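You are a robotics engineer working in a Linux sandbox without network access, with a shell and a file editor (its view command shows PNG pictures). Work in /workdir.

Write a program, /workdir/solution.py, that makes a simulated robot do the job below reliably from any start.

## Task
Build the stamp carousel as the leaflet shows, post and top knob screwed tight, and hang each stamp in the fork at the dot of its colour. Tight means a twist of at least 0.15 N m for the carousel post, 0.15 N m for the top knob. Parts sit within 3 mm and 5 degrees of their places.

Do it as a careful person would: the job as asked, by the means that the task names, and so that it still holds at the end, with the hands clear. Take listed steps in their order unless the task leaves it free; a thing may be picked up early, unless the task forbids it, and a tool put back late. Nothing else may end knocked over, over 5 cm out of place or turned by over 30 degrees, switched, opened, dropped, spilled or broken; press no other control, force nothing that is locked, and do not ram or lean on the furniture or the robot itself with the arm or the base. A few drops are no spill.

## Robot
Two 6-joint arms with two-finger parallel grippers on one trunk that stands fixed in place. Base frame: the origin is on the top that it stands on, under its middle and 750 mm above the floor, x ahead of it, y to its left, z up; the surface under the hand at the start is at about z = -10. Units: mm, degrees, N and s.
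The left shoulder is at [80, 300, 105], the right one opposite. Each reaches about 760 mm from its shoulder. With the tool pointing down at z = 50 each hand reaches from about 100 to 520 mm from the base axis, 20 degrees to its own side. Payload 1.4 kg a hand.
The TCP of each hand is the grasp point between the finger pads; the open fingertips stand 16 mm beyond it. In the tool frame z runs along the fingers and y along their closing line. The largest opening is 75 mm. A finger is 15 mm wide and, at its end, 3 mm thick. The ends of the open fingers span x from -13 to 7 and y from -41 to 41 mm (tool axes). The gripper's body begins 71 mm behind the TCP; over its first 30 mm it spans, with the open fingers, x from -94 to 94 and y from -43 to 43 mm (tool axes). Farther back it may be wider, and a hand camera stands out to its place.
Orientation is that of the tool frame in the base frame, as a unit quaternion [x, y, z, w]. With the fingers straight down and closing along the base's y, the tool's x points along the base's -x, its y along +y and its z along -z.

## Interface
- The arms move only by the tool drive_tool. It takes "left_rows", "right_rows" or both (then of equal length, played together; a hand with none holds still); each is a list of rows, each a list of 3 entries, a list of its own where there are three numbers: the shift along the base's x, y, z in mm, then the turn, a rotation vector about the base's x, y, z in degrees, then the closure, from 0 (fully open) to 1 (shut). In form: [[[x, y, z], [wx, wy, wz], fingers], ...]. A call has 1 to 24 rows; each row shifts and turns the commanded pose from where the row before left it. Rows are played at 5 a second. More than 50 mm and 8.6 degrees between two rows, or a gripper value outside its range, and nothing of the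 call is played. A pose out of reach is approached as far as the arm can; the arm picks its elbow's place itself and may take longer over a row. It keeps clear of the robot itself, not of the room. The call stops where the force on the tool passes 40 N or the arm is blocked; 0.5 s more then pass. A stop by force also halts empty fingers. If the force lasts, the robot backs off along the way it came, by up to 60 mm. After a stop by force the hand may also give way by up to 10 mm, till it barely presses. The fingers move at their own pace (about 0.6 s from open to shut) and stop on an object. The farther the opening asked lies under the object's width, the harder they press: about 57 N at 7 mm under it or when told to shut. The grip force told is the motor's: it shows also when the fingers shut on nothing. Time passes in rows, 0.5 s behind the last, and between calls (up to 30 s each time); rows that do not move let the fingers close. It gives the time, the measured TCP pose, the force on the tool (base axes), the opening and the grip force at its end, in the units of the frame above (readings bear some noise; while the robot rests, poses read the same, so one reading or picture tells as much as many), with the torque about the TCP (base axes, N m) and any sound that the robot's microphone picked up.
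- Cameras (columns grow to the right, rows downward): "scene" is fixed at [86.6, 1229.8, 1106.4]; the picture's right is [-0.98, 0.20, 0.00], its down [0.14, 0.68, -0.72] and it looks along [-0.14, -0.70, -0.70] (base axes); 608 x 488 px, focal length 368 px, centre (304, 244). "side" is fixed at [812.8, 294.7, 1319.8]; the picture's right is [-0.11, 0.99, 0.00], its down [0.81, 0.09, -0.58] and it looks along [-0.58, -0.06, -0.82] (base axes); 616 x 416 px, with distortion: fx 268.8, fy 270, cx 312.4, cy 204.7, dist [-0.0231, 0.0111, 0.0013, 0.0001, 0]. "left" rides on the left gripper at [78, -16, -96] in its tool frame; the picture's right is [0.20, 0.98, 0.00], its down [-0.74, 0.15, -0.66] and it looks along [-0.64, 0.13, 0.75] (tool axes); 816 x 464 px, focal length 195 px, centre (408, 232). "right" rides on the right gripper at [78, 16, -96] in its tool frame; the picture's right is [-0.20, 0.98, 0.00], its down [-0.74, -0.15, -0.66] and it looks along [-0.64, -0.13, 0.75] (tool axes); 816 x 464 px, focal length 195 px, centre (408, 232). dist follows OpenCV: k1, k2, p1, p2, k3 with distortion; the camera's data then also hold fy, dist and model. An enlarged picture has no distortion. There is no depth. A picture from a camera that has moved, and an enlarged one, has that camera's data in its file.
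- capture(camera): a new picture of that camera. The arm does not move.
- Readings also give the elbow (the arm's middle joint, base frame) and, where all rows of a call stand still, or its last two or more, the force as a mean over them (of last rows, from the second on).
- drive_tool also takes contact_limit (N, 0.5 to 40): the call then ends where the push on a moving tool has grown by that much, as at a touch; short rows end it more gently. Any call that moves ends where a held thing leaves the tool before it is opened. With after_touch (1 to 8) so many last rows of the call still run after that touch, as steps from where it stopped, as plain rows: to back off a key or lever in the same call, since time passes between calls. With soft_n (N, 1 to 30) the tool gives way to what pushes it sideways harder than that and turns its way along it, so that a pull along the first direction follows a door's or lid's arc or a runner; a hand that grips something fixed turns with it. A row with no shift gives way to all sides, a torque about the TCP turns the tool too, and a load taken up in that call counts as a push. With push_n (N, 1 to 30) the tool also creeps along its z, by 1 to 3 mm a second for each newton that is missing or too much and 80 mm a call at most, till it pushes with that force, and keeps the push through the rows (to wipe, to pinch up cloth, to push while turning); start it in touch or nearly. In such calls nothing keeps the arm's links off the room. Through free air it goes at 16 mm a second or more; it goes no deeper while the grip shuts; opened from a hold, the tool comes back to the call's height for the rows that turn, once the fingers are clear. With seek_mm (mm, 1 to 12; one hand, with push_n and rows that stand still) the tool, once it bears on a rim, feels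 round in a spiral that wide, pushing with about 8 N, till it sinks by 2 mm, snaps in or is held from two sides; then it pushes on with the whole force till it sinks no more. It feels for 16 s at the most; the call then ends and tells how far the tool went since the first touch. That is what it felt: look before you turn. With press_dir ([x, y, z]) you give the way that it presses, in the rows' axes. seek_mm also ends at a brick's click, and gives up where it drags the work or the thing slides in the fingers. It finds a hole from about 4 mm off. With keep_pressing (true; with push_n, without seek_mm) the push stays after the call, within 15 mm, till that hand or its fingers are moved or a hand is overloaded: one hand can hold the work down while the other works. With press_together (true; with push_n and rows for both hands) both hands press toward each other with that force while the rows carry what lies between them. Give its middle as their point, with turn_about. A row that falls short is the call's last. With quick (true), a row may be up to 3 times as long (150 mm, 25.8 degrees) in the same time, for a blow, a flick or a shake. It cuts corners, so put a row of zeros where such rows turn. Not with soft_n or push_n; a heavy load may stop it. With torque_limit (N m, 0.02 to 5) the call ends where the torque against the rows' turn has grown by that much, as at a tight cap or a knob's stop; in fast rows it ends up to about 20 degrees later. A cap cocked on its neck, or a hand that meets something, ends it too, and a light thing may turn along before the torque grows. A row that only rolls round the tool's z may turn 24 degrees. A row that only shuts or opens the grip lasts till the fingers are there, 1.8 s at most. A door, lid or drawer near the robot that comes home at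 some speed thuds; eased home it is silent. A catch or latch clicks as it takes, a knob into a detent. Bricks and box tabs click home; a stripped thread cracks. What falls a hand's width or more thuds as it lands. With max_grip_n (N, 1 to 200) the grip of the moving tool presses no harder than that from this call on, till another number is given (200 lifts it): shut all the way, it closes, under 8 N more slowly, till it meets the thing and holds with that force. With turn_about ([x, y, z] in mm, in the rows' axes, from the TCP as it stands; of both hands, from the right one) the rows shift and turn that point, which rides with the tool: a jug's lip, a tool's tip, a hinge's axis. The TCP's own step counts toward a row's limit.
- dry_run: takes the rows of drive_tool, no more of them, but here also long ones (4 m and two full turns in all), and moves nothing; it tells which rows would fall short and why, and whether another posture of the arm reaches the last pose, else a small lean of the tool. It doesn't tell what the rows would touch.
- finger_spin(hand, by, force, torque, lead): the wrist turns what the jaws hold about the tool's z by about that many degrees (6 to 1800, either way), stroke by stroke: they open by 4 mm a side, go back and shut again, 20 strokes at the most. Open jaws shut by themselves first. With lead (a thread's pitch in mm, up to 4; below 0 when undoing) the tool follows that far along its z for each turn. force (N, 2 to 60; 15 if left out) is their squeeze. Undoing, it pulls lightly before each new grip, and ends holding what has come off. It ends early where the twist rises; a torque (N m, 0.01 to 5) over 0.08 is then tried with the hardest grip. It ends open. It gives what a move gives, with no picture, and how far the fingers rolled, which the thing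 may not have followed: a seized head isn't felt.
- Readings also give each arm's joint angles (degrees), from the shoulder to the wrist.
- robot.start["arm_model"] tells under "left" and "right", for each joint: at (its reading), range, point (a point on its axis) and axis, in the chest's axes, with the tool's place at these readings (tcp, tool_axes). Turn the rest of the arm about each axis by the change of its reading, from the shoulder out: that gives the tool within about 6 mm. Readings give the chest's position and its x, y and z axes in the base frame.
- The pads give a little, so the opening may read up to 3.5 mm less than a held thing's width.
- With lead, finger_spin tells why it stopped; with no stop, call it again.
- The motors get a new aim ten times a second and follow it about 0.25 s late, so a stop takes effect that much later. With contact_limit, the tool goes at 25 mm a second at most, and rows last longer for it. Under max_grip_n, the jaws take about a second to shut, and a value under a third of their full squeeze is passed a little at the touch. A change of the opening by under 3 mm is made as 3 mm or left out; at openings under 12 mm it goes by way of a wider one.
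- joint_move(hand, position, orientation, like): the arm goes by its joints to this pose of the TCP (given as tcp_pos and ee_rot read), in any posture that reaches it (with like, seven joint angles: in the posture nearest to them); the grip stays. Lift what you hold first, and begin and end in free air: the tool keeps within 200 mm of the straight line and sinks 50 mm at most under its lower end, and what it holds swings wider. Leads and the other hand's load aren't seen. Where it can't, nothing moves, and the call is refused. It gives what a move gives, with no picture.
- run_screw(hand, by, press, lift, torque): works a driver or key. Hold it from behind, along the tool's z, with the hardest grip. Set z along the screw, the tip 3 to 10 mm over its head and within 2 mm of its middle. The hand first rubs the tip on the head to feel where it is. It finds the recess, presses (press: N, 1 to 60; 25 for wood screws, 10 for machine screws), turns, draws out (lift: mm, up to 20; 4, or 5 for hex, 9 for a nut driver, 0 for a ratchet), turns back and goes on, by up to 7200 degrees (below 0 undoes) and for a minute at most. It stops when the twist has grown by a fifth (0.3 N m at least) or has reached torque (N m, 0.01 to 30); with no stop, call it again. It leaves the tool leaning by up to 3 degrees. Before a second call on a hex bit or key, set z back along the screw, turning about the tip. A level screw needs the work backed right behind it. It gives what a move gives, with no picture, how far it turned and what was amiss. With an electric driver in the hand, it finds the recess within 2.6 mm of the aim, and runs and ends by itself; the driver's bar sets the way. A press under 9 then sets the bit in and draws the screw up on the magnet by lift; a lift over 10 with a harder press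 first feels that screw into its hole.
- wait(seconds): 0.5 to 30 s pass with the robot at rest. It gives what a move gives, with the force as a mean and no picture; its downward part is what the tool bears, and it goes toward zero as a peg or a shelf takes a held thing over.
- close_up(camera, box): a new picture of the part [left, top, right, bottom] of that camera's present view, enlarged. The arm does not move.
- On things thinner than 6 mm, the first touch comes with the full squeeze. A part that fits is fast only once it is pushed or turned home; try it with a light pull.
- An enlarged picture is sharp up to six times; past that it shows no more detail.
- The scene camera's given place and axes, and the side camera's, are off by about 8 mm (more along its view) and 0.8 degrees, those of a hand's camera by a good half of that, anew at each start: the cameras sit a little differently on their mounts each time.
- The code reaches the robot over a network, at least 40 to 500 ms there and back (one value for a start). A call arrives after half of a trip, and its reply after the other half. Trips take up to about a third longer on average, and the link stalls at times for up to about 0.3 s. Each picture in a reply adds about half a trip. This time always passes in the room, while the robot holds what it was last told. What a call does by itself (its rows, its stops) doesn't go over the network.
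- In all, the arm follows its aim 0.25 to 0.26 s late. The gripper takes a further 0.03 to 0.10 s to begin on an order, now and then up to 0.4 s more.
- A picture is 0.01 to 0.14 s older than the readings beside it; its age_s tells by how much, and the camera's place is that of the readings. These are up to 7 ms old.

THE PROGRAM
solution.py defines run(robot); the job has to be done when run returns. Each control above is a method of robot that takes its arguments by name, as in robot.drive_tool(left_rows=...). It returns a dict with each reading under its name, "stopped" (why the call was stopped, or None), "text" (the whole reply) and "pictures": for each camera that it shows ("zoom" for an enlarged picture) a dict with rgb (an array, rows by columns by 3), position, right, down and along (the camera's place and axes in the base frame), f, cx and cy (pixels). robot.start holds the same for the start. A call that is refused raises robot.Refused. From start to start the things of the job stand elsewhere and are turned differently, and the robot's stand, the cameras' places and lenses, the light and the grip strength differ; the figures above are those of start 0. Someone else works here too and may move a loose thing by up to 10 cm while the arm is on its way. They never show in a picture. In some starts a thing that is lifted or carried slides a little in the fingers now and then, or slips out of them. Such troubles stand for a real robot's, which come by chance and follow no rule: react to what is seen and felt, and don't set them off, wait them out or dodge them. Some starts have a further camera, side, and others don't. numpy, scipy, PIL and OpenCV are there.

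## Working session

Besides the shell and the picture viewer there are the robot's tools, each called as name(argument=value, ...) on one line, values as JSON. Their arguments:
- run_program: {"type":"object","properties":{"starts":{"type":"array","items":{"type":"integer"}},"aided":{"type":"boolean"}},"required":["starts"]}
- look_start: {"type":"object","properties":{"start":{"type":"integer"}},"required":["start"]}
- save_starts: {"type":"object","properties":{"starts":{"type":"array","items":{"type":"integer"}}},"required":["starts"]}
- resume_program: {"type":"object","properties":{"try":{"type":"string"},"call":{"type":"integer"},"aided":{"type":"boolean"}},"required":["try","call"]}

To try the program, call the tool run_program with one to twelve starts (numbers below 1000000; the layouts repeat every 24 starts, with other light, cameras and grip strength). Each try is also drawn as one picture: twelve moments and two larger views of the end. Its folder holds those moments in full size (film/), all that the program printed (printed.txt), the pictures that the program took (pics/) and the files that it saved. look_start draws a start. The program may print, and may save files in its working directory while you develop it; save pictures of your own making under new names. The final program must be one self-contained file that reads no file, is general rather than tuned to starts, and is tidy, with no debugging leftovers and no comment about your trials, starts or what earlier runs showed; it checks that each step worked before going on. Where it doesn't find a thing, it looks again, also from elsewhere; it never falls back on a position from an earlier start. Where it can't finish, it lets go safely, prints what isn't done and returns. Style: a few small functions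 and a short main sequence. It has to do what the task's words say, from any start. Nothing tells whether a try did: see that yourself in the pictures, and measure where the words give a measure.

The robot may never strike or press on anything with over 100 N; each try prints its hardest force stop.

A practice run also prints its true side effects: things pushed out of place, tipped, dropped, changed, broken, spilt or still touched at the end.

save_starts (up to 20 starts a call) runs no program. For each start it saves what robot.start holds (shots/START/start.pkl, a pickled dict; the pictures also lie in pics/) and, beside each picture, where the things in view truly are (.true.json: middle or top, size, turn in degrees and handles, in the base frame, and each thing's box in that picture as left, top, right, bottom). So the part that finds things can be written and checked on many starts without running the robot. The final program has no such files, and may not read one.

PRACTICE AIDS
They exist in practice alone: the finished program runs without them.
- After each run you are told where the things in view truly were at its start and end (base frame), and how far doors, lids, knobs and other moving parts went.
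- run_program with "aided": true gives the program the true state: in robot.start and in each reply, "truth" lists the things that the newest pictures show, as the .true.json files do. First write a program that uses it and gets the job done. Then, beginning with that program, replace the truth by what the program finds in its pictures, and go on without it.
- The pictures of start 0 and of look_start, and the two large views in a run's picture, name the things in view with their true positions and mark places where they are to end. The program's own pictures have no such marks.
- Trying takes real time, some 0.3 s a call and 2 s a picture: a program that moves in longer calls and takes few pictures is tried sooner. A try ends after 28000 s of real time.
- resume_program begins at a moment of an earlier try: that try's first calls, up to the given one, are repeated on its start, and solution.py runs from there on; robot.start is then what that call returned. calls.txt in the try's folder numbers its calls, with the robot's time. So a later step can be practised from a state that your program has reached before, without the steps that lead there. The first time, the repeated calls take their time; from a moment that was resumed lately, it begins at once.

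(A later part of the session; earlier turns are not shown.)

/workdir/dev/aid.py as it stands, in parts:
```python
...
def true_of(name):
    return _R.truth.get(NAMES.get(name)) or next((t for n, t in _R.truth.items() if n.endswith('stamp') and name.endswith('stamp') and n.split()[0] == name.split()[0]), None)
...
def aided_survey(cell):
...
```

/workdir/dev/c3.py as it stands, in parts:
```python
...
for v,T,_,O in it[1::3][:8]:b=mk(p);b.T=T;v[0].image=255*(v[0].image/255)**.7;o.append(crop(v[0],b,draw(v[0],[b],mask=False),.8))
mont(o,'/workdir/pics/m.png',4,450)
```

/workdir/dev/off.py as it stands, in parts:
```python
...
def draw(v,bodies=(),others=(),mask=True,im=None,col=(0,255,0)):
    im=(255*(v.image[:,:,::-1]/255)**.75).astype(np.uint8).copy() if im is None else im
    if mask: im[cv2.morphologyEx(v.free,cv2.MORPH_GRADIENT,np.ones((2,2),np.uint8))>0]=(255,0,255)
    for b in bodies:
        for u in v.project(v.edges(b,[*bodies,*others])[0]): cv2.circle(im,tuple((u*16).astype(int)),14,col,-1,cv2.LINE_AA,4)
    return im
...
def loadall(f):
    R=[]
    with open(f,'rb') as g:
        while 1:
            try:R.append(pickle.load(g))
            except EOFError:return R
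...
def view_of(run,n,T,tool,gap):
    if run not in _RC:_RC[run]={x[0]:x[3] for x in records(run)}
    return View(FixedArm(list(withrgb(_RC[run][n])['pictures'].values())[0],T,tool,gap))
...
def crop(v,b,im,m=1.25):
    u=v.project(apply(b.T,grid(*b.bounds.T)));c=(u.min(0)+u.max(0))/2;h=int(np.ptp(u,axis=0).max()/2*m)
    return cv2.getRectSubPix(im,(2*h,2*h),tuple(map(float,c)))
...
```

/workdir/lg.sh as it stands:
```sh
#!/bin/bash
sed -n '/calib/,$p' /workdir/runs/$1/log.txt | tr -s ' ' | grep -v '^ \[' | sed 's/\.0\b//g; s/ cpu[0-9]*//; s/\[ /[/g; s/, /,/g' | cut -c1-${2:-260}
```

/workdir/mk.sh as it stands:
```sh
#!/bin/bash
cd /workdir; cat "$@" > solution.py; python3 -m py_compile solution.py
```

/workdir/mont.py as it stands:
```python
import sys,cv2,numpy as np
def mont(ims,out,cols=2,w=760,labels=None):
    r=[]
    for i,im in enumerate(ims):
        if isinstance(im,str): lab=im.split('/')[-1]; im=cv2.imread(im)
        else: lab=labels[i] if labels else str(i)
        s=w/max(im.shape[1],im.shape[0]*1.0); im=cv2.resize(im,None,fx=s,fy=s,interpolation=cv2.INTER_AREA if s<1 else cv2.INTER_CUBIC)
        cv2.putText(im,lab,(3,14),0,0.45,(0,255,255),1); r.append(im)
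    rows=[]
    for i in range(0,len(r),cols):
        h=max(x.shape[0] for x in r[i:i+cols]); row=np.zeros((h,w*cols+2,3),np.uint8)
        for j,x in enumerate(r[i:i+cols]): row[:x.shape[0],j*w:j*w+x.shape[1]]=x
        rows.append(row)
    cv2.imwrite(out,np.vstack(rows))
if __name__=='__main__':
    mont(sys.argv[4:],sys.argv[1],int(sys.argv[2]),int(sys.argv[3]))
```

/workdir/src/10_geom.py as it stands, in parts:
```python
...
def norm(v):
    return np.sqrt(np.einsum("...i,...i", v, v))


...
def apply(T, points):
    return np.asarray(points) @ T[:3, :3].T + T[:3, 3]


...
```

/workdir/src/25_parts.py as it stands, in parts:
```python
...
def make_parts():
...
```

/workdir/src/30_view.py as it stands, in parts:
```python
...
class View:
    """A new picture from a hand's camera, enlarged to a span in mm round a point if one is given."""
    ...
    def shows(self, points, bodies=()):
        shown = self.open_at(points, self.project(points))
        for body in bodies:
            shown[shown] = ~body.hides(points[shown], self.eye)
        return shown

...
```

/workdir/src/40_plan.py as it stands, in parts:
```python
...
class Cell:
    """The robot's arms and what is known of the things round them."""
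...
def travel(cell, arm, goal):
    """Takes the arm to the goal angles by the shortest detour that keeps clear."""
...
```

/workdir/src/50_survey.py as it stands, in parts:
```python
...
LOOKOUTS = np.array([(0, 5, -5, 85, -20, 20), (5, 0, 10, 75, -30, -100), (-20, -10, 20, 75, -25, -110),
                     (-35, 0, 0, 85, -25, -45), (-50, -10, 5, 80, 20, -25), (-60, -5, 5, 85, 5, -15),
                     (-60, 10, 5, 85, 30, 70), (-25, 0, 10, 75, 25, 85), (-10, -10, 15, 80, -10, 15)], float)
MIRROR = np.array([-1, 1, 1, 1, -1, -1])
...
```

run_program(starts=[5,8,16], aided=true)

```text
start 5: the program ran to its end; ended at 862 s after 319 calls; force stops 0; side effects: car knob is still touched; picture: runs/019_start5/film.png
truly, at the start (base frame, mm): carousel foot middle [332.0, -119.0, 10.0], turned -91.0 degrees; red urgent stamp middle [377.0, -373.0, 34.0], turned -87.0 degrees; blue copy stamp middle [272.0, -225.0, 26.0], turned -114.0 degrees; green paid stamp middle [449.0, -401.0, 34.0], turned 67.0 degrees; yellow draft stamp middle [254.0, -302.0, 34.0], turned -87.0 degrees; purple filed stamp middle [325.0, -409.0, 34.0], turned 174.0 degrees; white sent stamp middle [412.0, -222.0, 26.0], turned -66.0 degrees; orange void stamp middle [149.0, -443.0, 26.0], turned -152.0 degrees; black checked stamp middle [333.0, -225.0, 26.0], turned 22.0 degrees; stamp wheel middle [360.0, 138.0, 14.0], turned -87.0 degrees; nylon spacer middle [212.0, 122.0, 9.0], turned -30.0 degrees; carousel post middle [451.0, 34.0, 55.0], turned -87.0 degrees; top knob middle [236.0, 177.0, 17.0], turned 74.0 degrees; stamp board middle [345.0, -336.0, 0.0], turned -87.0 degrees; carousel parts board middle [335.0, 119.0, 6.0], turned -87.0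 degrees; red tape gun middle [306.0, -378.0, -130.0], turned 3.0 degrees
truly, at the end (base frame, mm): carousel foot middle [332.0, -119.0, 10.0], turned -91.0 degrees; brass collar middle [333.0, -119.0, 70.0], turned -151.0 degrees; red urgent stamp middle [377.0, -373.0, 34.0], turned -87.0 degrees; blue copy stamp middle [272.0, -225.0, 26.0], turned -114.0 degrees; green paid stamp middle [449.0, -401.0, 34.0], turned 67.0 degrees; yellow draft stamp middle [254.0, -302.0, 34.0], turned -87.0 degrees; purple filed stamp middle [325.0, -409.0, 34.0], turned 174.0 degrees; white sent stamp middle [412.0, -222.0, 26.0], turned -66.0 degrees; orange void stamp middle [149.0, -443.0, 26.0], turned -152.0 degrees; black checked stamp middle [173.0, -189.0, 26.0], turned 32.0 degrees; stamp wheel middle [333.0, -119.0, 85.0], turned -127.0 degrees; nylon spacer middle [333.0, -119.0, 99.0], turned -86.0 degrees; carousel post middle [332.0, -119.0, 63.0], turned -90.0 degrees; top knob middle [336.0, -118.0, 127.0], turned 37.0 degrees; stamp board middle [345.0, -336.0, 0.0], turned -87.0 degrees; carousel parts board middle [334.0, 119.0, 6.0], turned -87.0 degrees
truly, parts that move: brown postal box back bottom flap turns from 90 (shut) to 0 (open) degrees: 0 at the start, 0 to 0 on the way, 0 at the end; brown postal box left bottom flap turns from 90 (shut) to 0 (open) degrees: 0 at the start, 0 to 0 on the way, 0 at the end; brown postal box right bottom flap turns from 90 (shut) to 0 (open) degrees: -0 at the start, -0 to -0 on the way, -0 at the end
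wheel the carousel is not where it was
knob the knob does not go down

start 8: the program ran to its end; ended at 595 s after 220 calls; force stops 0; side effects: car spacer is still touched; picture: runs/019_start8/film.png
truly, at the start (base frame, mm): carousel foot middle [319.0, 211.0, 5.0], turned 168.0 degrees; brass collar middle [357.0, 369.0, 5.0], turned -133.0 degrees; red urgent stamp middle [154.0, -22.0, 29.0], turned -48.0 degrees; blue copy stamp middle [202.0, 151.0, 21.0], turned 128.0 degrees; green paid stamp middle [213.0, -60.0, 29.0], turned -133.0 degrees; yellow draft stamp middle [132.0, 118.0, 29.0], turned -133.0 degrees; purple filed stamp middle [125.0, 22.0, 29.0], turned -133.0 degrees; white sent stamp middle [297.0, 66.0, 21.0], turned -89.0 degrees; orange void stamp middle [-21.0, 129.0, 21.0], turned -21.0 degrees; black checked stamp middle [197.0, 11.0, 29.0], turned 63.0 degrees; stamp wheel middle [520.0, 353.0, 9.0], turned -133.0 degrees; nylon spacer middle [439.0, 479.0, 4.0], turned 13.0 degrees; carousel post middle [510.0, 215.0, 50.0], turned -133.0 degrees; top knob middle [397.0, 525.0, 4.0], turned -160.0 degrees; carousel parts board middle [488.0, 357.0, 1.0], turned -133.0 degrees; carousel leaflet middle [514.0, -16.0, 124.0], turned -130.0 degrees
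truly, at the end (base frame, mm): carousel foot middle [319.0, 211.0, 5.0], turned 168.0 degrees; brass collar middle [319.0, 211.0, 65.0], turned -171.0 degrees; red urgent stamp middle [154.0, -22.0, 29.0], turned -48.0 degrees; blue copy stamp middle [202.0, 151.0, 21.0], turned 128.0 degrees; green paid stamp middle [213.0, -60.0, 29.0], turned -133.0 degrees; yellow draft stamp middle [132.0, 118.0, 29.0], turned -133.0 degrees; purple filed stamp middle [125.0, 22.0, 29.0], turned -133.0 degrees; white sent stamp middle [297.0, 66.0, 21.0], turned -89.0 degrees; orange void stamp middle [-21.0, 129.0, 21.0], turned -21.0 degrees; black checked stamp middle [197.0, 11.0, 29.0], turned 63.0 degrees; stamp wheel middle [320.0, 211.0, 80.0], turned -150.0 degrees; nylon spacer middle [324.0, 208.0, 115.0], turned -42.0 degrees; carousel post middle [319.0, 211.0, 58.0], turned -133.0 degrees; top knob middle [397.0, 525.0, 4.0], turned -160.0 degrees; carousel parts board middle [488.0, 357.0, 1.0], turned -133.0 degrees; stamp board middle [173.0, 29.0, -5.0], turned -133.0 degrees
spacer the spacer does not go down

start 16: the program ran to its end; ended at 676 s after 234 calls; force stops 0; side effects: car wheel is still touched; picture: runs/019_start16/film.png
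truly, at the start (base frame, mm): carousel foot middle [378.0, 122.0, 9.0], turned -134.0 degrees; brass collar middle [416.0, 262.0, 8.0], turned 111.0 degrees; red urgent stamp middle [168.0, -48.0, 33.0], turned -140.0 degrees; blue copy stamp middle [203.0, 62.0, 33.0], turned 0.0 degrees; green paid stamp middle [206.0, -94.0, 33.0], turned -140.0 degrees; yellow draft stamp middle [149.0, 93.0, 33.0], turned -140.0 degrees; purple filed stamp middle [130.0, -2.0, 33.0], turned -140.0 degrees; white sent stamp middle [265.0, -78.0, 33.0], turned 123.0 degrees; orange void stamp middle [-7.0, 154.0, 25.0], turned -15.0 degrees; black checked stamp middle [303.0, 31.0, 25.0], turned -47.0 degrees; stamp wheel middle [564.0, 275.0, 12.0], turned -140.0 degrees; nylon spacer middle [495.0, 421.0, 7.0], turned 59.0 degrees; carousel post middle [536.0, 139.0, 53.0], turned -140.0 degrees; top knob middle [456.0, 494.0, 7.0], turned 150.0 degrees; carousel parts board middle [534.0, 283.0, 4.0], turned -140.0 degrees; carousel leaflet middle [480.0, -106.0, 127.0], turned -144.0 degrees
truly, at the end (base frame, mm): carousel foot middle [378.0, 122.0, 9.0], turned -134.0 degrees; brass collar middle [378.0, 123.0, 68.0], turned 80.0 degrees; red urgent stamp middle [168.0, -48.0, 33.0], turned -140.0 degrees; blue copy stamp middle [203.0, 62.0, 33.0], turned 0.0 degrees; green paid stamp middle [206.0, -94.0, 33.0], turned -140.0 degrees; yellow draft stamp middle [149.0, 93.0, 33.0], turned -140.0 degrees; purple filed stamp middle [130.0, -2.0, 33.0], turned -140.0 degrees; white sent stamp middle [265.0, -78.0, 33.0], turned 123.0 degrees; orange void stamp middle [-7.0, 154.0, 25.0], turned -15.0 degrees; black checked stamp middle [212.0, 186.0, 25.0], turned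 -31.0 degrees; stamp wheel middle [378.0, 122.0, 84.0], turned -167.0 degrees; nylon spacer middle [495.0, 422.0, 7.0], turned 59.0 degrees; carousel post middle [378.0, 122.0, 61.0], turned -150.0 degrees; top knob middle [456.0, 494.0, 7.0], turned 150.0 degrees; carousel leaflet middle [480.0, -106.0, 127.0], turned -144.0 degrees; carousel parts board middle [534.0, 284.0, 4.0], turned -140.0 degrees
wheel the wheel does not go down
```

```bash
cd /workdir && ./lg.sh 019_start5 150 | sed 's/ [0-9]*s\]/]/' | sed -n '3,200p' | grep -v 'rock settle' 
```

```text
[67] fit#28 post 0.75 at [453.1 32.1 11. ] lean 0.6 moved [-2.4 -2. 3. 0. -0.6 -0. ] err [-1. -1. 3.] y-0 t0
[67] fit#29 post 0.75 at [453.1 32.1 10.9] lean 0.3 moved [-0. -0. -0.1 -0.1 -0.3 -0. ] err [-1. -0. 3.] y-0 t0
[71] rock reach_for [449.9 30.1 60.8] [0.6 0.2 1. 0.2 -0.1 -0. ] [2. 1. 0.] 32.2
[74] fit#30 post 0.68 at [453.3 32.5 40.3] lean 0.4 moved [-1.1 -0.5 -0.2 0.2 0.4 -0.7] err [-1. -0. 3.] y-0 t1
[74] did pick post:[451,34,84] y-87 t1
[76] fit#31 post 0.70 at [337.4 -119.2 54. ] lean 0.3 moved [0. 0.1 -0.1 0. 0.1 -0.2] err [-2. -1. 2.] y-0 t0
[80] fit#32 foot 0.69 at [336. -121.2 1. ] lean 0.1 moved [-0.4 0.3 1. -0.1 0.1 0. ] err [-0. 0. 1.] y0 t0
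[81] fit#33 post 0.72 at [335.3 -121.9 44.6] lean 0.4 moved [0.2 0.1 -0.1 -0.1 0.1 0.1] err [-1. -0. 1.] y-0 t0
[84] fit#34 foot 0.70 at [336.1 -121.9 0.9] lean 0.1 moved [0.1 -0.7 -0.1 -0. -0. -0. ] err [-0. -0. 1.] y0 t0
[85] rock lower [332.9 -123.5 77.5] [-0.1 -0. -0.3 -0.1 0. -0.2] [-1. -1. -2.] 15.2
[86] rock lower [333. -124.1 71.1] [0.1 -0.6 0.6 0.2 -0.2 -0. ] [-2. 1. -1.] 15.2
[87] rock lower [332.4 -123.3 71.1] [-0.6 0.2 3.8 0.6 -0.4 0.1] [-3. -2. -0.] 15.2
[90] fit#35 post 0.80 at [336.6 -121.5 1.3] lean 0.3 moved [0.5 0.4 0.4 -0.1 0.2 0. ] err [0. 0. 1.] y-0 t0
[90] did stack_on post:[332,-119,67] y-89 t0
[90] grasp right 0 225 cost -11
[92] fit#36 post 0.75 at [335.1 -121.2 0.1] lean 0.7 moved [-1.5 0.2 -1.2 0. -0.9 -0. ] err [-2. 0. -0.] y-0 t0
[95] rock reach_for [333.4 -121.7 66.1] [-0.9 -0.8 -2. -0.1 0.2 -0.1] [-0. 1. -1.] 32.2
[101] rock screw [334.8 -120.8 66.9] [0.5 0.1 -0.7 -0.1 0.2 -0.1] [2. 2. 0.] 29.4
[107] rock screw [333.7 -121.5 65.6] [-0.6 -0.6 -1.4 -0. 0.1 -0. ] [-0. -1. -0.] 30.6
[113] rock screw [334.5 -122.1 64. ] [0.1 -1.2 -2.5 -0.1 0.2 -0.2] [0. 0. -1.] 29.4
[119] rock screw [334.8 -121.7 65.2] [0.5 -0.8 -0.7 0.1 0.2 -0.1] [-2. -0. -2.] 29.4
[125] rock screw [335.1 -121.7 65. ] [0.7 -0.8 -0.4 -0. 0.1 -0.2] [-1. -1. -1.] 29.4
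[131] rock screw [334.8 -122. 63. ] [0.5 -1. -1.9 0.2 -0.1 0. ] [-2. -1. -2.] 30.6
[139] rock screw [336.8 -121.8 62.8] [2.5 -0.9 -1.5 0.2 -0.1 -0.1] [0. 1. -0.] 29.9
[151] rock screw [336.8 -122.3 63.7] [2.5 -1.4 -0.6 0.2 -0.1 -0.1] [0. 1. 1.] 30.1
[163] rock screw [336.4 -123. 62.2] [2.1 -2.1 -2.1 0.1 -0. -0.4] [-1. -1. -2.] 30.1
[172] did screw post:[332,-119,63] y-90 t0
[172] grasp right 8 180 cost 11
[174] fit#37 collar 0.94 at [277.1 -27.7 1.4] lean 0.5 moved [-0. -0.3 1.4 0.2 -0.4 -0. ] err [-2. 1. 1.] y-0 t0
[174] fit#38 collar 0.94 at [277. -27.8 1.5] lean 0.2 moved [-0.1 -0.1 0.1 0.1 -0.2 -0. ] err [-2. 1. 1.] y-0 t0
[178] rock reach_for [277.3 -30.3 19.3] [1.1 -1.3 -0.4 -0.1 0.2 -0.1] [1. 2. 1.] 40.2
[181] fit#39 collar 0.83 at [279.7 -29.9 29.8] lean 0.5 moved [0.5 0.9 0.8 0.1 -0.4 0.8] err [1. 0. 2.] y-0 t0
[181] did pick collar:[275,-27,29] y-121 t0
[183] fit#40 collar 0.82 at [335.3 -122.3 140.4] lean 1.1 moved [-0.1 0. 0. 0. 0.1 -0.1] err [-2. -1. 2.] y0 t1
[186] fit#41 post 0.77 at [336.2 -122. 0.4] lean 0.1 moved [1.1 -0.7 0.3 0.3 0.7 -0. ] err [-0. -1. 0.] y0 t0
[187] fit#42 collar 0.81 at [333.5 -121.4 133.7] lean 0.6 moved [-0.3 0.2 -0.1 0.1 0. -0.2] err [-2. -1. 1.] y-0 t1
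[191] fit#43 post 0.76 at [336.2 -121.8 0.3] lean 0.1 moved [0. 0.1 -0. -0.1 0.1 0. ] err [-0. -0. -0.] y0 t0
[192] rock lower [334.1 -122.9 134.4] [-0.2 0.1 0.4 0. 0. -0.2] [0. 1. -1.] 23
[193] rock lower [333.7 -123.5 128. ] [-0.7 -0.4 0.6 0.1 -0.1 0.2] [1. 1. -1.] 23
[194] rock lower [333.7 -123.3 120.9] [-0.6 -0.3 -0.1 0.1 0. 0.2] [-0. -2. -1.] 23
[195] rock lower [333.6 -123.2 114.8] [-0.8 -0.2 0.8 -0. 0.4 -0.1] [1. 0. -0.] 23
[196] rock lower [333.4 -122.9 108.3] [-1. 0.1 0.5 -0.2 0.3 0. ] [4. 3. 1.] 23
[197] rock lower [333.5 -123.3 100.1] [-0.8 -0.3 -1.1 -0.1 0.2 -0.1] [-4. -2. -3.] 23
[198] rock lower [333.5 -123.1 92.7] [-0.9 -0.1 -0.5 0.1 0.3 0.3] [-2. -2. -2.] 23
[199] rock lower [333.9 -123.1 87.5] [-0.4 -0. 1.9 0.2 0.1 -0.2] [1. 1. 0.] 23
[200] rock lower [333.2 -122.5 87.3] [-1.2 0.5 4.6 0.3 -0.1 -0. ] [-2. -2. 0.] 23
[203] fit#44 collar 0.79 at [336.9 -121.7 1.1] lean 0.2 moved [0.6 0.2 0.8 0.1 0.1 0. ] err [-0. -0. 1.] y0 t0
[203] did stack_on collar:[333,-119,70] y-151 t0
[203] grasp right 8 0 cost 19
[205] fit#45 black stamp 0.55 at [336.4 -230.2 -1. ] lean 2.3 moved [1. 0.2 -1. -1.6 1.6 -0.3] err [-1. -2. -1.] y-0 t0
[205] fit#46 black stamp 0.41 at [337.2 -229.8 -2.2] lean 0.9 moved [0.9 0.4 -1.2 -0.8 -0.3 -0. ] err [-1. -2. -2.] y-0 t0
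[208] rock reach_for [336.5 -230. 58.8] [0.9 -0.6 -1.1 -0.1 0.1 -0.4] [1. 1. -0.] 38.9
[211] fit#47 black stamp 0.31 at [339.8 -231.1 25.9] lean 4.6 moved [1.6 0.7 1.7 1.3 -4.2 0.3] err [-1. -2. -2.] y-0 t2
[211] did pick black stamp:[333,-227,54] y22 t2
[213] fit#48 black stamp 0.33 at [183.8 -188. 26.9] lean 2.7 moved [0.4 0.5 0.6 0.8 -2. -1.5] err [-2. 1. -2.] y-2 t5
[217] rock lower [182.1 -190.9 59.9] [-1.2 -1.6 1.3 -0.2 0.3 -0.1] [-0. 0. 1.] 21.4
[218] rock lower [182.1 -190.8 59.7] [-1.2 -1.5 3.8 -0.2 0.2 -0.3] [-2. 2. 4.] 21.4
[221] fit#49 black stamp 0.49 at [177.7 -193.6 -0.7] lean 1.4 moved [0.7 -0.6 -0.7 -1.4 0.1 1.6] err [-0. -0. -1.] y-1 t0
[221] fit#50 black stamp 0.37 at [177.7 -193.4 -1.3] lean 0.8 moved [0. 0.2 -0.6 -0.8 -0.3 0.3] err [-1. -0. -1.] y-1 t0
[221] did set_aside black stamp:[173,-189,26] y32 t0
[221] grasp right 24 240 cost 17
[223] fit#51 wheel 0.92 at [361.3 136.4 10.8] lean 0.6 moved [-1.2 -2.2 2.8 0.2 -0.6 -0. ] err [-1. 0. 2.] y-1 t0
[223] fit#52 wheel 0.91 at [361.2 136.3 10.8] lean 0.5 moved [-0.1 -0.1 0. 0.2 -0.5 0. ] err [-1. 0. 2.] y-1 t0
[227] rock reach_for [357.8 131.2 35.8] [-1.3 -1.3 1. 0.1 -0. 0. ] [1. 4. 0.] 43.5
[230] fit#53 wheel 0.88 at [360. 132.5 34.9] lean 0.4 moved [0.6 1.1 -0.3 -0.1 0. -0.3] err [1. -0. 3.] y-0 t1
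[230] did pick wheel:[357,135,37] y-88 t1
[232] fit#54 wheel 0.84 at [334.1 -123.7 139.3] lean 0.3 moved [0. 0. -0. -0. -0. -0.] err [-2. -1. 2.] y-1 t1
[236] fit#55 wheel 0.84 at [337.9 -122.4 133.9] lean 0.6 moved [-0.1 0. -0.1 0. 0. -0.2] err [-2. -1. 2.] y-1 t1
[240] rock lower [332.1 -124.9 141. ] [-0.5 -0.4 0.2 0. 0.1 0.2] [-2. -1. -5.] 26.5
[241] rock lower [330.7 -124.3 134.1] [-1.8 0.2 0.1 -0. 0.2 0.3] [-1. -2. -3.] 26.5
[242] rock lower [331. -125.1 129.1] [-1.6 -0.6 2. -0.1 -0. 0.1] [0. 1. -1.] 26.5
[243] rock lower [330.8 -124.7 122.2] [-1.7 -0.2 0.1 0.1 0.5 0.1] [-1. -0. -3.] 26.5
[244] rock lower [330.9 -124.9 116. ] [-1.7 -0.4 0.8 -0.2 0.3 0. ] [-1. -0. -3.] 26.5
[245] rock lower [330.8 -124.2 109.5] [-1.8 0.3 0.5 0. 0.5 0.2] [1. 1. -1.] 26.5
[246] rock lower [331.2 -125.5 105.8] [-1.4 -1. 3.3 0. 0.2 0.1] [-1. 1. -1.] 25.8
[247] rock lower [330.9 -125.3 105.7] [-1.7 -0.8 4.3 0.2 0. 0.1] [0. 0. -1.] 25.8
[250] fit#56 wheel 0.24 at [336.3 -122.8 2.7] lean 0.2 moved [-0.6 -1.2 1.6 0.1 -0.1 -2. ] err [-1. -2. 2.] y4 t0
[250] TROUBLE the carousel is not where it was ['run','stack_on','refit_stack']
[250] grasp right 24 105 cost 22
[252] fit#57 spacer 0.95 at [214.4 119.4 9.6] lean 0.7 moved [-1.4 -2.1 1.6 -0.1 -0.7 0. ] err [0. 1. 1.] y0 t0
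[252] fit#58 spacer 0.95 at [214.3 119.3 9.7] lean 0.3 moved [-0.1 -0.1 0.1 -0. -0.2 -0. ] err [0. 1. 1.] y0 t0
[256] rock reach_for [212.7 114.8 27.9] [-0.6 -0.5 0.2 0. -0.2 -0.1] [0. 1. -0.] 39.8
[259] fit#59 spacer 0.84 at [215.4 120.7 38.7] lean 0.7 moved [0.1 0.7 -0. -0.2 -0.2 0.5] err [-0. 1. 2.] y0 t0
[259] did pick spacer:[213,123,37] y-30 t0
[261] fit#60 spacer 0.81 at [338.9 -127.9 141.1] lean 0.2 moved [0. 0.1 -0. 0.1 0.1 -0.3] err [-2. -2. 2.] y0 t0
[264] fit#61 wheel 0.81 at [335. -121.8 2.2] lean 0.2 moved [-1.3 1.1 -0.5 -0. -0.3 -4.5] err [-3. -1. 2.] y-0 t0
[265] fit#62 spacer 0.82 at [337.7 -123.6 138.7] lean 0.2 moved [-0.3 0.3 -0.2 -0. 0. 0. ] err [-3. -0. 1.] y0 t0
[268] fit#63 wheel 0.88 at [335.8 -121.8 2.5] lean 0.3 moved [0.8 -0. 0.3 -0. -0.2 -0. ] err [-2. -1. 2.] y-0 t0
[269] rock lower [329.6 -125.6 135.2] [-0.9 -1.4 -0.1 0.2 -0.1 0.2] [-3. -3. -3.] 20
[270] rock lower [329.5 -124.8 127.4] [-0.9 -0.6 -0.8 -0. -0.1 -0.1] [-1. -0. 1.] 20
[271] rock lower [329.9 -124.9 120.5] [-0.5 -0.7 0.1 0.4 0. -0. ] [-2. -2. -0.] 19.8
[272] rock lower [329.6 -124.1 118.3] [-0.8 0.1 2.7 0.2 -0.2 0.2] [1. 1. 1.] 19.8
[275] fit#64 spacer 0.81 at [336.4 -122. 2.9] lean 0.5 moved [0.6 -0.2 0.4 -0.1 -0.1 0.1] err [-2. -1. 3.] y0 t0
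[275] did stack_on spacer:[333,-119,99] y-86 t0
[275] grasp right 24 0 cost 11
[277] fit#65 knob 0.59 at [237.5 172.9 10.5] lean 0.7 moved [-1.9 -2.3 2.5 -0.6 -0.1 0. ] err [-0. 0. 2.] y-0 t0
[277] fit#66 knob 0.55 at [237.5 173.2 10.4] lean 0.1 moved [0.1 0.3 -0.1 -0.1 -0.1 0. ] err [-0. 1. 2.] y0 t0
[282] rock reach_for [236.5 169.1 39.1] [0.1 -0.2 1.8 0. 0.1 0.1] [-2. -3. -1.] 45.8
[285] fit#67 knob 0.51 at [237.2 172.9 40.2] lean 1.9 moved [-0.3 -0.6 -0.8 -1.4 -0.8 2.3] err [0. 1. 4.] y0 t0
[285] did pick knob:[235,176,45] y74 t0
[287] fit#68 knob 0.45 at [335.6 -122.2 140.8] lean 1.2 moved [-0.7 -0.3 0.3 -0.3 1.5 -1.2] err [-4. -2. 3.] y0 t1
[290] fit#69 spacer 0.81 at [335.6 -121.8 2.4] lean 0.4 moved [-0.8 0.2 -0.5 0.1 0.1 -0.1] err [-2. -1. 2.] y0 t0
[291] fit#70 knob 0.51 at [335.2 -123.8 137.6] lean 0.7 moved [-0.9 -0.4 0.3 -0.5 0.4 0.3] err [-4. -2. 4.] y0 t3
[294] fit#71 spacer 0.81 at [335.6 -121.9 2.5] lean 0.3 moved [-0.1 -0.1 0.1 0. 0.1 -0.1] err [-2. -1. 2.] y0 t0
[295] rock lower [332. -125.6 148.6] [-0.5 -0.7 2. 0.3 -0.4 0.1] [-2. -0. 0.] 28.8
[296] rock lower [331.5 -124.7 148.3] [-1. 0.1 6.7 0.6 -0.8 -0.1] [-0. -2. 2.] 28.8
[297] rock lower [331.9 -124.7 148.1] [-0.6 0.1 6.8 0.4 -0.8 0.1] [-2. -0. 3.] 28.8
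[298] rock lower [332.3 -124.4 148.2] [-0.2 0.4 7.1 0.8 -0.6 0.1] [-0. -1. 2.] 28.8
[299] fit#72 knob 0.50 at [335.2 -121.5 121.2] lean 0.6 moved [-0.1 0.2 -0.1 -0.5 0.6 0.1] err [-5. -1. 3.] y0 t4
[301] fit#73 spacer 0.83 at [335.9 -122.5 2.2] lean 0.3 moved [0.4 -0.6 -0.3 -0.1 0. 0. ] err [-2. -1. 2.] y0 t0
[302] rock lower [331.7 -125.8 148.2] [-0.9 -0.4 2.1 0.7 -0.2 0. ] [-2. -2. -1.] 28.8
[303] rock lower [331.1 -124.5 148.1] [-1.5 0.9 6.9 0.9 -0.5 0.4] [-2. -2. 1.] 28.8
[304] rock lower [331.9 -125.2 147.8] [-0.7 0.2 6.7 0.8 -0.5 0.1] [-2. 0. 2.] 28.8
[305] rock lower [332.2 -125.1 147.9] [-0.4 0.3 7.1 0.9 -0.5 0.1] [0. 0. 2.] 28.8
[306] fit#74 knob 0.46 at [334.8 -122.2 121.4] lean 0.8 moved [-0.5 -0.2 0.4 -0.2 0.5 -0.2] err [-5. -2. 3.] y0 t3
[308] fit#75 spacer 0.79 at [335.5 -122. 2.4] lean 0.3 moved [-0.4 0.5 0.2 0.1 -0. 0.1] err [-2. -1. 2.] y0 t0
[309] rock lower [332.4 -125. 148.5] [0. -0.1 4.1 0.2 -0.3 0.1] [-0. -0. 0.] 28.8
[310] rock lower [332.8 -124.7 148.4] [0.4 0.2 6.9 0.8 -0.7 0.1] [1. -0. 2.] 28.8
[311] rock lower [333.1 -123.9 148.2] [0.7 0.9 6.8 0.6 -0.8 0.2] [-1. -2. 2.] 28.8
[312] rock lower [333.2 -123.7 148.2] [0.8 1.1 7.1 0.7 -0.9 0.1] [0. -0. 3.] 28.8
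[313] fit#76 knob 0.51 at [336.5 -120.5 121.4] lean 0.7 moved [0.1 0.4 -0.4 -0.3 0.8 -0.3] err [-5. -0. 3.] y0 t3
[315] fit#77 spacer 0.81 at [335.5 -121.9 2.3] lean 0.3 moved [-0. 0.1 -0.1 0. 0.1 -0.1] err [-2. -1. 2.] y0 t0
[316] rock lower [331.7 -126.1 148.1] [-0.2 -0.8 3.5 0.1 -0.4 0.2] [-2. -0. -0.] 28.8
[317] rock lower [331.7 -125. 147.9] [-0.2 0.2 6.8 0.2 -0.7 0.1] [1. -0. 3.] 28.8
[318] rock lower [332.1 -125.3 147.7] [0.2 -0.1 6.8 0.6 -1.2 0.1] [-3. -2. 0.] 28.8
[319] rock lower [332.2 -124.7 147.9] [0.3 0.5 7.2 0.8 -0.9 0.2] [0. 1. 4.] 28.8
[319] TROUBLE the knob does not go down ['run','stack_on']
[319] END
```

```bash
cd /workdir/dev && cat c3.py; cat > cr.py <<'E'
from off import *
# cr.py out cols size name run:k,k ...
name=sys.argv[3];o=[];S=int(sys.argv[2])
for a in sys.argv[4:]:
    run,ks=a.split(':');ks=[int(k) for k in ks.split(',')]
    for k,bodies,views,share,others in loadall(f'/workdir/runs/{run}/fits.pkl'):
        if k in ks:
            P=make_parts();B=[];O=[]
            for L,items in((B,bodies),(O,others)):
                for m,U in items:
                    if m in P:P[m].T=U;L.append(P[m])
            v=view_of(run,*views[-1]);b=next((x for x in B[::-1]+O if x.name.endswith(name.rstrip('+'))),B[-1])
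            if name.endswith('+'):o.append(cv2.resize(crop(v,b,draw(v,mask=False)),(S,S),interpolation=cv2.INTER_CUBIC))
            o.append(cv2.resize(crop(v,b,draw(v,B,O)),(S,S),interpolation=cv2.INTER_CUBIC));cv2.putText(o[-1],str(k),(3,15),0,.5,(0,0,255))
mont(o,'/workdir/pics/m.png',int(sys.argv[1]),S)
E
python cr.py 4 380 knob+ 019_start5:66,68,45,47
```

```text
from off import *
runs=['012_start16','013_start7','013_start12']
it=[[v,T,(3,3,3,3,3,.01),O] for r,k,v,T,O in fits_of(runs,'post')]
mk=lambda p:Part('post',[(p[0],p[1]),(p[0],p[2]),(8,p[3]),(8,p[4]),(4,p[4]),(4,p[5]),(2.9,p[5]),(2.9,100.6),(p[6],101.3)])
p=refine_shape(mk,[13,0,14,17,52,92,2.3],[.3,.3,1,1,1,1,.2],it,(1.5,1,.7,.5,.5,.4))
it=[[v,lifted(T,-2.5),(20,20,20,1,1,.01),O] for r,k,v,T,O in fits_of(runs,'foot',.6)]
mk=lambda p:Part('foot',[(60,p[0]),(60,p[1]),(p[2],16),(3,p[3]),(3,p[4]-.7),(2.3,p[4])])
p=refine_shape(mk,[2.5,14,58.7,16.1,28],[2,2,2,2,2],it,(2,1.5,1.5,1,.7,.5,.5,.4));o=[]
for v,T,_,O in it[1::3][:8]:b=mk(p);b.T=T;v[0].image=255*(v[0].image/255)**.7;o.append(crop(v[0],b,draw(v[0],[b],mask=False),.8))
mont(o,'/workdir/pics/m.png',4,450)
```

View /workdir/pics/m.png

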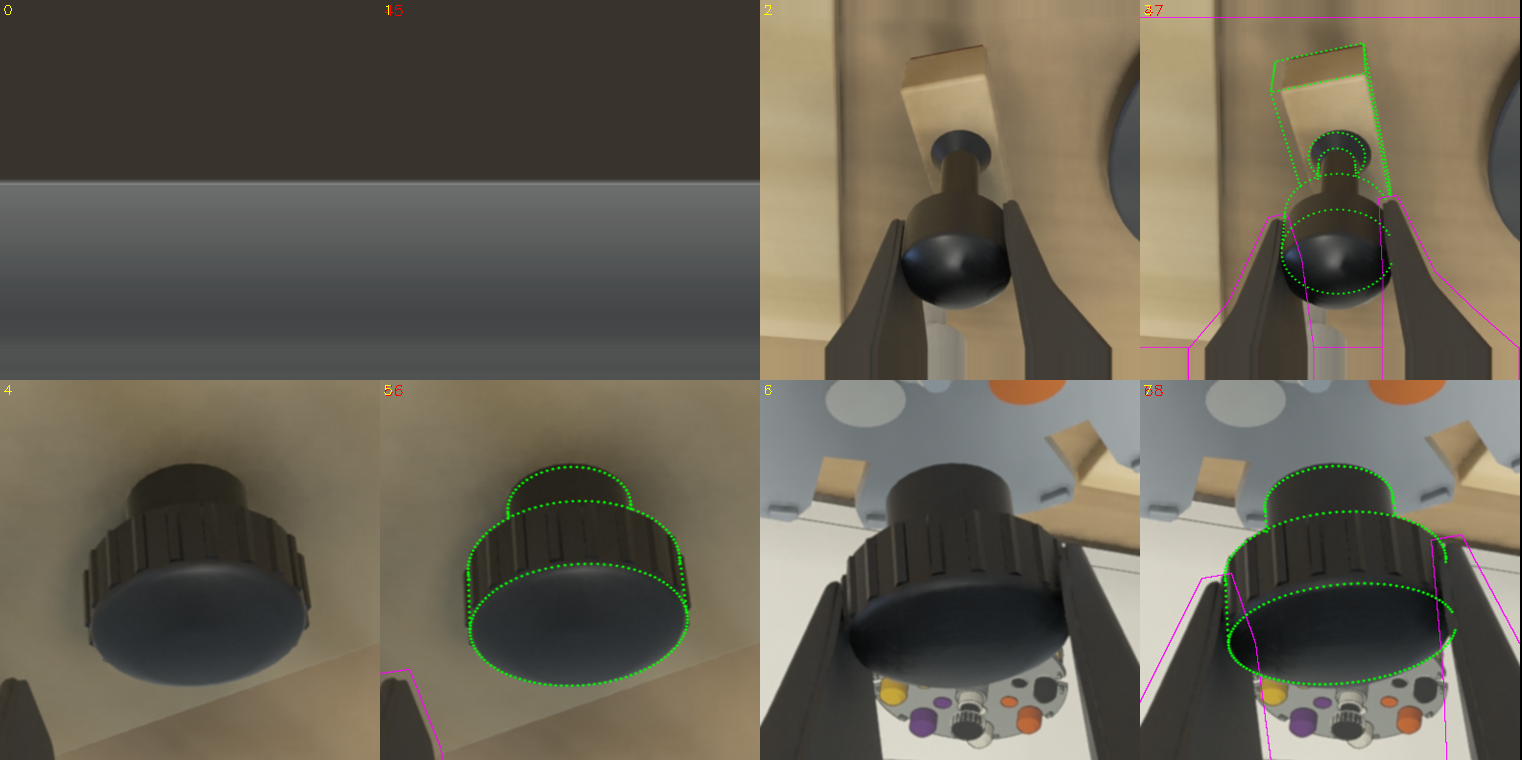

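```bash
cd /workdir && cat > dev/g3.py <<'E'
_sl = sight_landmark
def sight_landmark(arm, whole, body, spot):
    return _sl(arm, whole, body, spot)
@harness
def run(robot):
    cell = Cell(robot); aided_survey(cell); out = []
    for arm in cell.arms:
        for q in (LOOKOUTS * (1 if arm.name == "left" else MIRROR))[[8, 6, 4, 3, 1, 0]] if arm.ready else []:
            travel(cell, arm, q + arm.calibration[0]); w = View(arm); out.append(('whole', arm.name, (w.n, w.T, w.tool, w.gap)))
            for n in cell.parts:
                if n not in ('foot', 'wheel') and (t := true_of(n)):
                    at = apply(cell.G, t['centre'])
                    if w.shows(at[None], cell.fixtures)[0] and norm(at - w.eye) < 480:
                        v = View(arm, at, 130 if n == 'post' else 100); out.append((n, arm.name, (v.n, v.T, v.tool, v.gap)))
    _pk.dump(dict(views=out, G=cell.G, truth={n: true_of(n) for n in cell.parts}, balance={a.name: a.balance for a in cell.arms}), open('out.pkl', 'wb'))
E
./mk.sh src/*.py dev/rec.py dev/aid.py dev/g3.py; ./lg.sh 019_start8 150 | sed 's/ [0-9]*s\]/]/' | grep -v 'rock settle' | sed -n '/did pick wheel/,$p' | head -42;  ./lg.sh 019_start16 150 | sed 's/ [0-9]*s\]/]/' | sed -n '/did pick wheel/,$p' | head -22
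```

```text
[152] did pick wheel:[518,353,31] y-133 t1
[154] fit#36 wheel 0.93 at [315.4 211.7 140.4] lean 1 moved [-0. -0. 0. -0.1 -0. -0. ] err [-0. 1. 2.] y0 t1
[158] fit#37 wheel 0.92 at [319.9 210.6 135.6] lean 0.8 moved [-0.1 0.2 0. 0. 0. -0.1] err [0. 0. 2.] y0 t1
[161] rock lower [316. 211.6 141.9] [0.5 0. 3.3 -0.2 -0.6 -0.1] [0. -1. 0.] 27.4
[162] rock lower [315.8 211.6 141.8] [0.3 0. 6.9 -0.5 -1. 0.1] [0. 0. 2.] 27.4
[163] rock lower [315.7 211.5 141.7] [0.2 -0. 6.9 -0.6 -1.4 -0.1] [-4. 0. 0.] 27.4
[164] rock lower [316. 210.9 141.6] [0.5 -0.6 6.9 -0.3 -1.1 0. ] [0. 0. 2.] 27.4
[165] fit#38 wheel 0.92 at [318.7 210. 119.3] lean 0.5 moved [0.4 0.3 0.1 -0. 0.1 -0.1] err [0. -1. 2.] y-1 t0
[169] rock lower [315.4 211.8 138.7] [-0.1 0.2 0.2 0.2 0. 0. ] [2. -1. -1.] 27.4
[170] rock lower [314.6 212.5 131.1] [-0.9 0.9 -0.6 0.1 0.2 0.1] [0. -1. -3.] 27.4
[171] rock lower [314.6 212. 123.6] [-0.9 0.4 -0.5 0. 0. 0.1] [-2. 1. -2.] 27.4
[172] rock lower [314.7 212.5 116.7] [-0.8 0.9 0.1 0. 0. 0.1] [-0. -1. -1.] 27.4
[173] rock lower [314.4 212.3 107.8] [-1.1 0.7 -1.9 0.1 0.3 0.1] [-1. 0. -3.] 27.4
[174] rock lower [314.4 211.9 103.5] [-1.1 0.3 2.7 -0.1 -0.1 -0. ] [-1. 1. -0.] 27.4
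[175] rock lower [314.5 211.9 103.3] [-1. 0.3 4.2 0. -0.2 0.1] [0. 1. 2.] 27.4
[178] fit#39 wheel 0.78 at [316.7 210.8 2.4] lean 0.2 moved [-0.1 0.2 1.7 0. -0.5 0.2] err [0. -1. 2.] y-0 t0
[178] did stack_on wheel:[320,211,80] y-150 t0
[178] grasp left 24 15 cost 22
[180] fit#40 spacer 0.96 at [433.4 480.7 8. ] lean 0.5 moved [0.2 -0.5 -0. -0.4 0.4 -0. ] err [0. -1. -0.] y-0 t0
[180] fit#41 spacer 0.96 at [433.5 480.8 7.9] lean 0.2 moved [0.1 0.1 -0.1 -0.1 0.1 -0. ] err [0. -0. -0.] y-0 t0
[183] rock reach_for [431.2 479.6 29.9] [1.3 0.7 4. 0.4 -0.6 0.2] [2. 1. 1.] 39.4
[186] fit#42 spacer 0.29 at [432.9 480.8 38.2] lean 2.2 moved [-1.2 -0.4 0.5 -2.3 1.1 2.8] err [2. -0. 5.] y0 t0
[186] did pick spacer:[437,479,29] y13 t0
[188] fit#43 spacer 0.27 at [315.1 213.8 142. ] lean 3.2 moved [0.3 -0.1 -0.3 -3.1 0.5 5.5] err [0. -0. 6.] y0 t2
[191] fit#44 wheel 0.83 at [315.8 211.3 1.9] lean 0.2 moved [-0.9 0.5 -0.5 0. -0. 0.1] err [-1. -1. 1.] y-0 t0
[192] fit#45 spacer 0.33 at [316.4 210.1 138.5] lean 0.6 moved [-1.1 0.1 0.6 0.8 -0.3 -1.6] err [-1. -0. 6.] y0 t5
[195] fit#46 wheel 0.83 at [315.9 211.2 1.8] lean 0.2 moved [0.1 -0.1 -0.1 -0. 0. -0.1] err [-0. -1. 1.] y-0 t0
[196] rock lower [315.3 211.3 140.6] [1.9 -0.3 5.5 -0.2 -0.9 -0.2] [-2. 1. 3.] 20.2
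[197] rock lower [315.4 211.7 140.5] [2. 0.1 7. -0.4 -1.2 0.1] [0. -0. 3.] 20.2
[198] rock lower [315.5 211.4 140.5] [2.1 -0.2 7. -0.2 -1.3 0.1] [-2. 1. 4.] 20.1
[199] fit#47 spacer 0.24 at [317.3 211.4 124.2] lean 1.5 moved [-1.3 0.5 0.4 1. 2.3 -0. ] err [-2. 0. 6.] y0 t4
[201] fit#48 wheel 0.80 at [316.1 212.4 2.1] lean 0.3 moved [0.3 1.3 0.3 0. 0.1 0.2] err [-0. 0. 2.] y-0 t0
[202] rock lower [315.9 211.3 140.5] [1.4 -1.5 6.4 -0.5 -0.9 -0.2] [-3. 0. 2.] 20.1
[203] rock lower [315.5 210.3 140.4] [1. -2.6 6.9 -0.7 -1. -0.2] [0. -0. 3.] 20.1
[204] rock lower [315.5 209.9 140.3] [1. -3. 7. -0.7 -1.1 -0.3] [0. 3. 2.] 20.1
[205] fit#49 spacer 0.30 at [316.9 209.6 124.5] lean 0.7 moved [-1.1 0.6 0.3 0.1 0.8 0.3] err [-4. -1. 6.] y0 t4
[208] fit#50 wheel 0.81 at [315.7 211.1 2. ] lean 0.3 moved [-0.4 -1.4 -0.1 -0. -0. -0.3] err [-1. -1. 1.] y-0 t0
[209] rock lower [317. 213.2 140.7] [2. 1.8 5.9 0. -1. 0.3] [-2. 0. 2.] 20
[210] rock lower [317. 212.4 140.6] [2.1 0.9 6.9 0.1 -1.2 0.1] [-1. 1. 4.] 20
[211] rock lower [317.1 212.3 140.6] [2.2 0.8 7. 0. -1.2 0.1] [-2. 1. 2.] 20
[212] fit#51 spacer 0.33 at [318.8 212.2 122.4] lean 7.3 moved [0.2 0.2 -2.3 2.3 7.9 1.8] err [-3. -0. 4.] y0 t5
[217] fit#52 wheel 0.79 at [315.7 212.4 2. ] lean 0.4 moved [0. 1.3 0. 0. 0.1 0.3] err [-0. 0. 1.] y-0 t0
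[198] did pick wheel:[562,276,36] y-140 t1
[200] fit#48 wheel 0.18 at [392.4 126.7 138.4] lean 3.4 moved [-0.2 0.3 0.1 1.5 2. 0.4] err [-0. 0. 8.] y1 t2
[201] rock settle [388.9 128.7 154.4] [-0.3 0.9 -4.8 0.4 0.8 -0. ] [-1. 0. -4.] 27.3
[202] rock settle [389.1 127.9 156.2] [-0.1 0.1 -3. 0.1 0.5 -0.2] [2. -0. -3.] 27.3
[203] rock settle [389.3 128.9 157.8] [0.1 1. -1.4 0.1 0.3 0.2] [-2. 1. -7.] 27.3
[204] fit#49 wheel 0.21 at [393.4 127.2 134.2] lean 1.4 moved [0.5 -0.2 -0.5 0.1 0.1 0.3] err [0. 1. 8.] y1 t1
[206] rock settle [388.7 128.5 148.7] [0.4 0.7 1. -0.2 -0.3 -0. ] [0. 0. -4.] 27.3
[207] rock lower [388.8 127.5 148. ] [1.2 -0.3 6.3 -0.5 -0.9 0.1] [-0. 0. -1.] 27.3
[208] rock lower [389. 127.7 147.9] [1.4 -0.1 6.9 -0.3 -1. 0.1] [2. -0. 1.] 27.3
[209] rock lower [389.3 128.1 148.1] [1.7 0.3 7.2 -0.3 -1. 0.1] [-0. -0. -1.] 27.3
[210] fit#50 wheel 0.23 at [394.3 126.3 124.4] lean 0.3 moved [0.2 -0.1 -0.2 0.2 0.3 0.1] err [-0. 1. 7.] y2 t2
[211] rock settle [387.5 128.2 150.7] [-0.5 0.3 2.7 -0. -0.3 -0.1] [1. -0. -2.] 27.3
[212] rock settle [387.1 128.1 150.1] [-0.9 0.2 2.2 -0.1 -0.1 -0.2] [1. 0. -2.] 27.3
[213] rock settle [387.3 128.2 149. ] [-0.6 0.3 1.1 -0.1 -0.1 -0.1] [-1. 1. -3.] 27.3
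[214] rock lower [387.4 127.7 142.4] [0.1 -0. 0.4 -0. -0.1 0.1] [0. -0. -2.] 27.3
[215] rock lower [388. 127.5 138.8] [0.8 -0.2 3.4 -0.3 -0.6 0. ] [-2. 1. -1.] 27.3
[216] rock lower [388.1 127.7 138.7] [0.9 -0. 6.9 -0.4 -0.7 0.1] [1. 0. 1.] 27.3
[217] rock lower [388. 127.6 138.7] [0.8 -0.1 7. -0.4 -0.7 0.1] [2. -2. 2.] 27.3
[218] rock lower [388.1 127.6 138.7] [0.9 -0.1 7. -0.4 -0.7 0.1] [1. -0. 1.] 27.3
[219] fit#51 wheel 0.22 at [393.7 125.3 114.3] lean 1 moved [0.7 -0.4 -0.7 0.4 0.8 -0.1] err [1. 0. 6.] y1 t1
[221] rock settle [388.5 127.6 148.6] [1.5 -0.8 0. -0.1 -0.3 0. ] [1. -1. -2.] 27.3
[222] rock lower [388.2 127.1 147.7] [2. -1.2 6.1 -0.6 -1.1 -0. ] [-1. 0. 0.] 27.3
```

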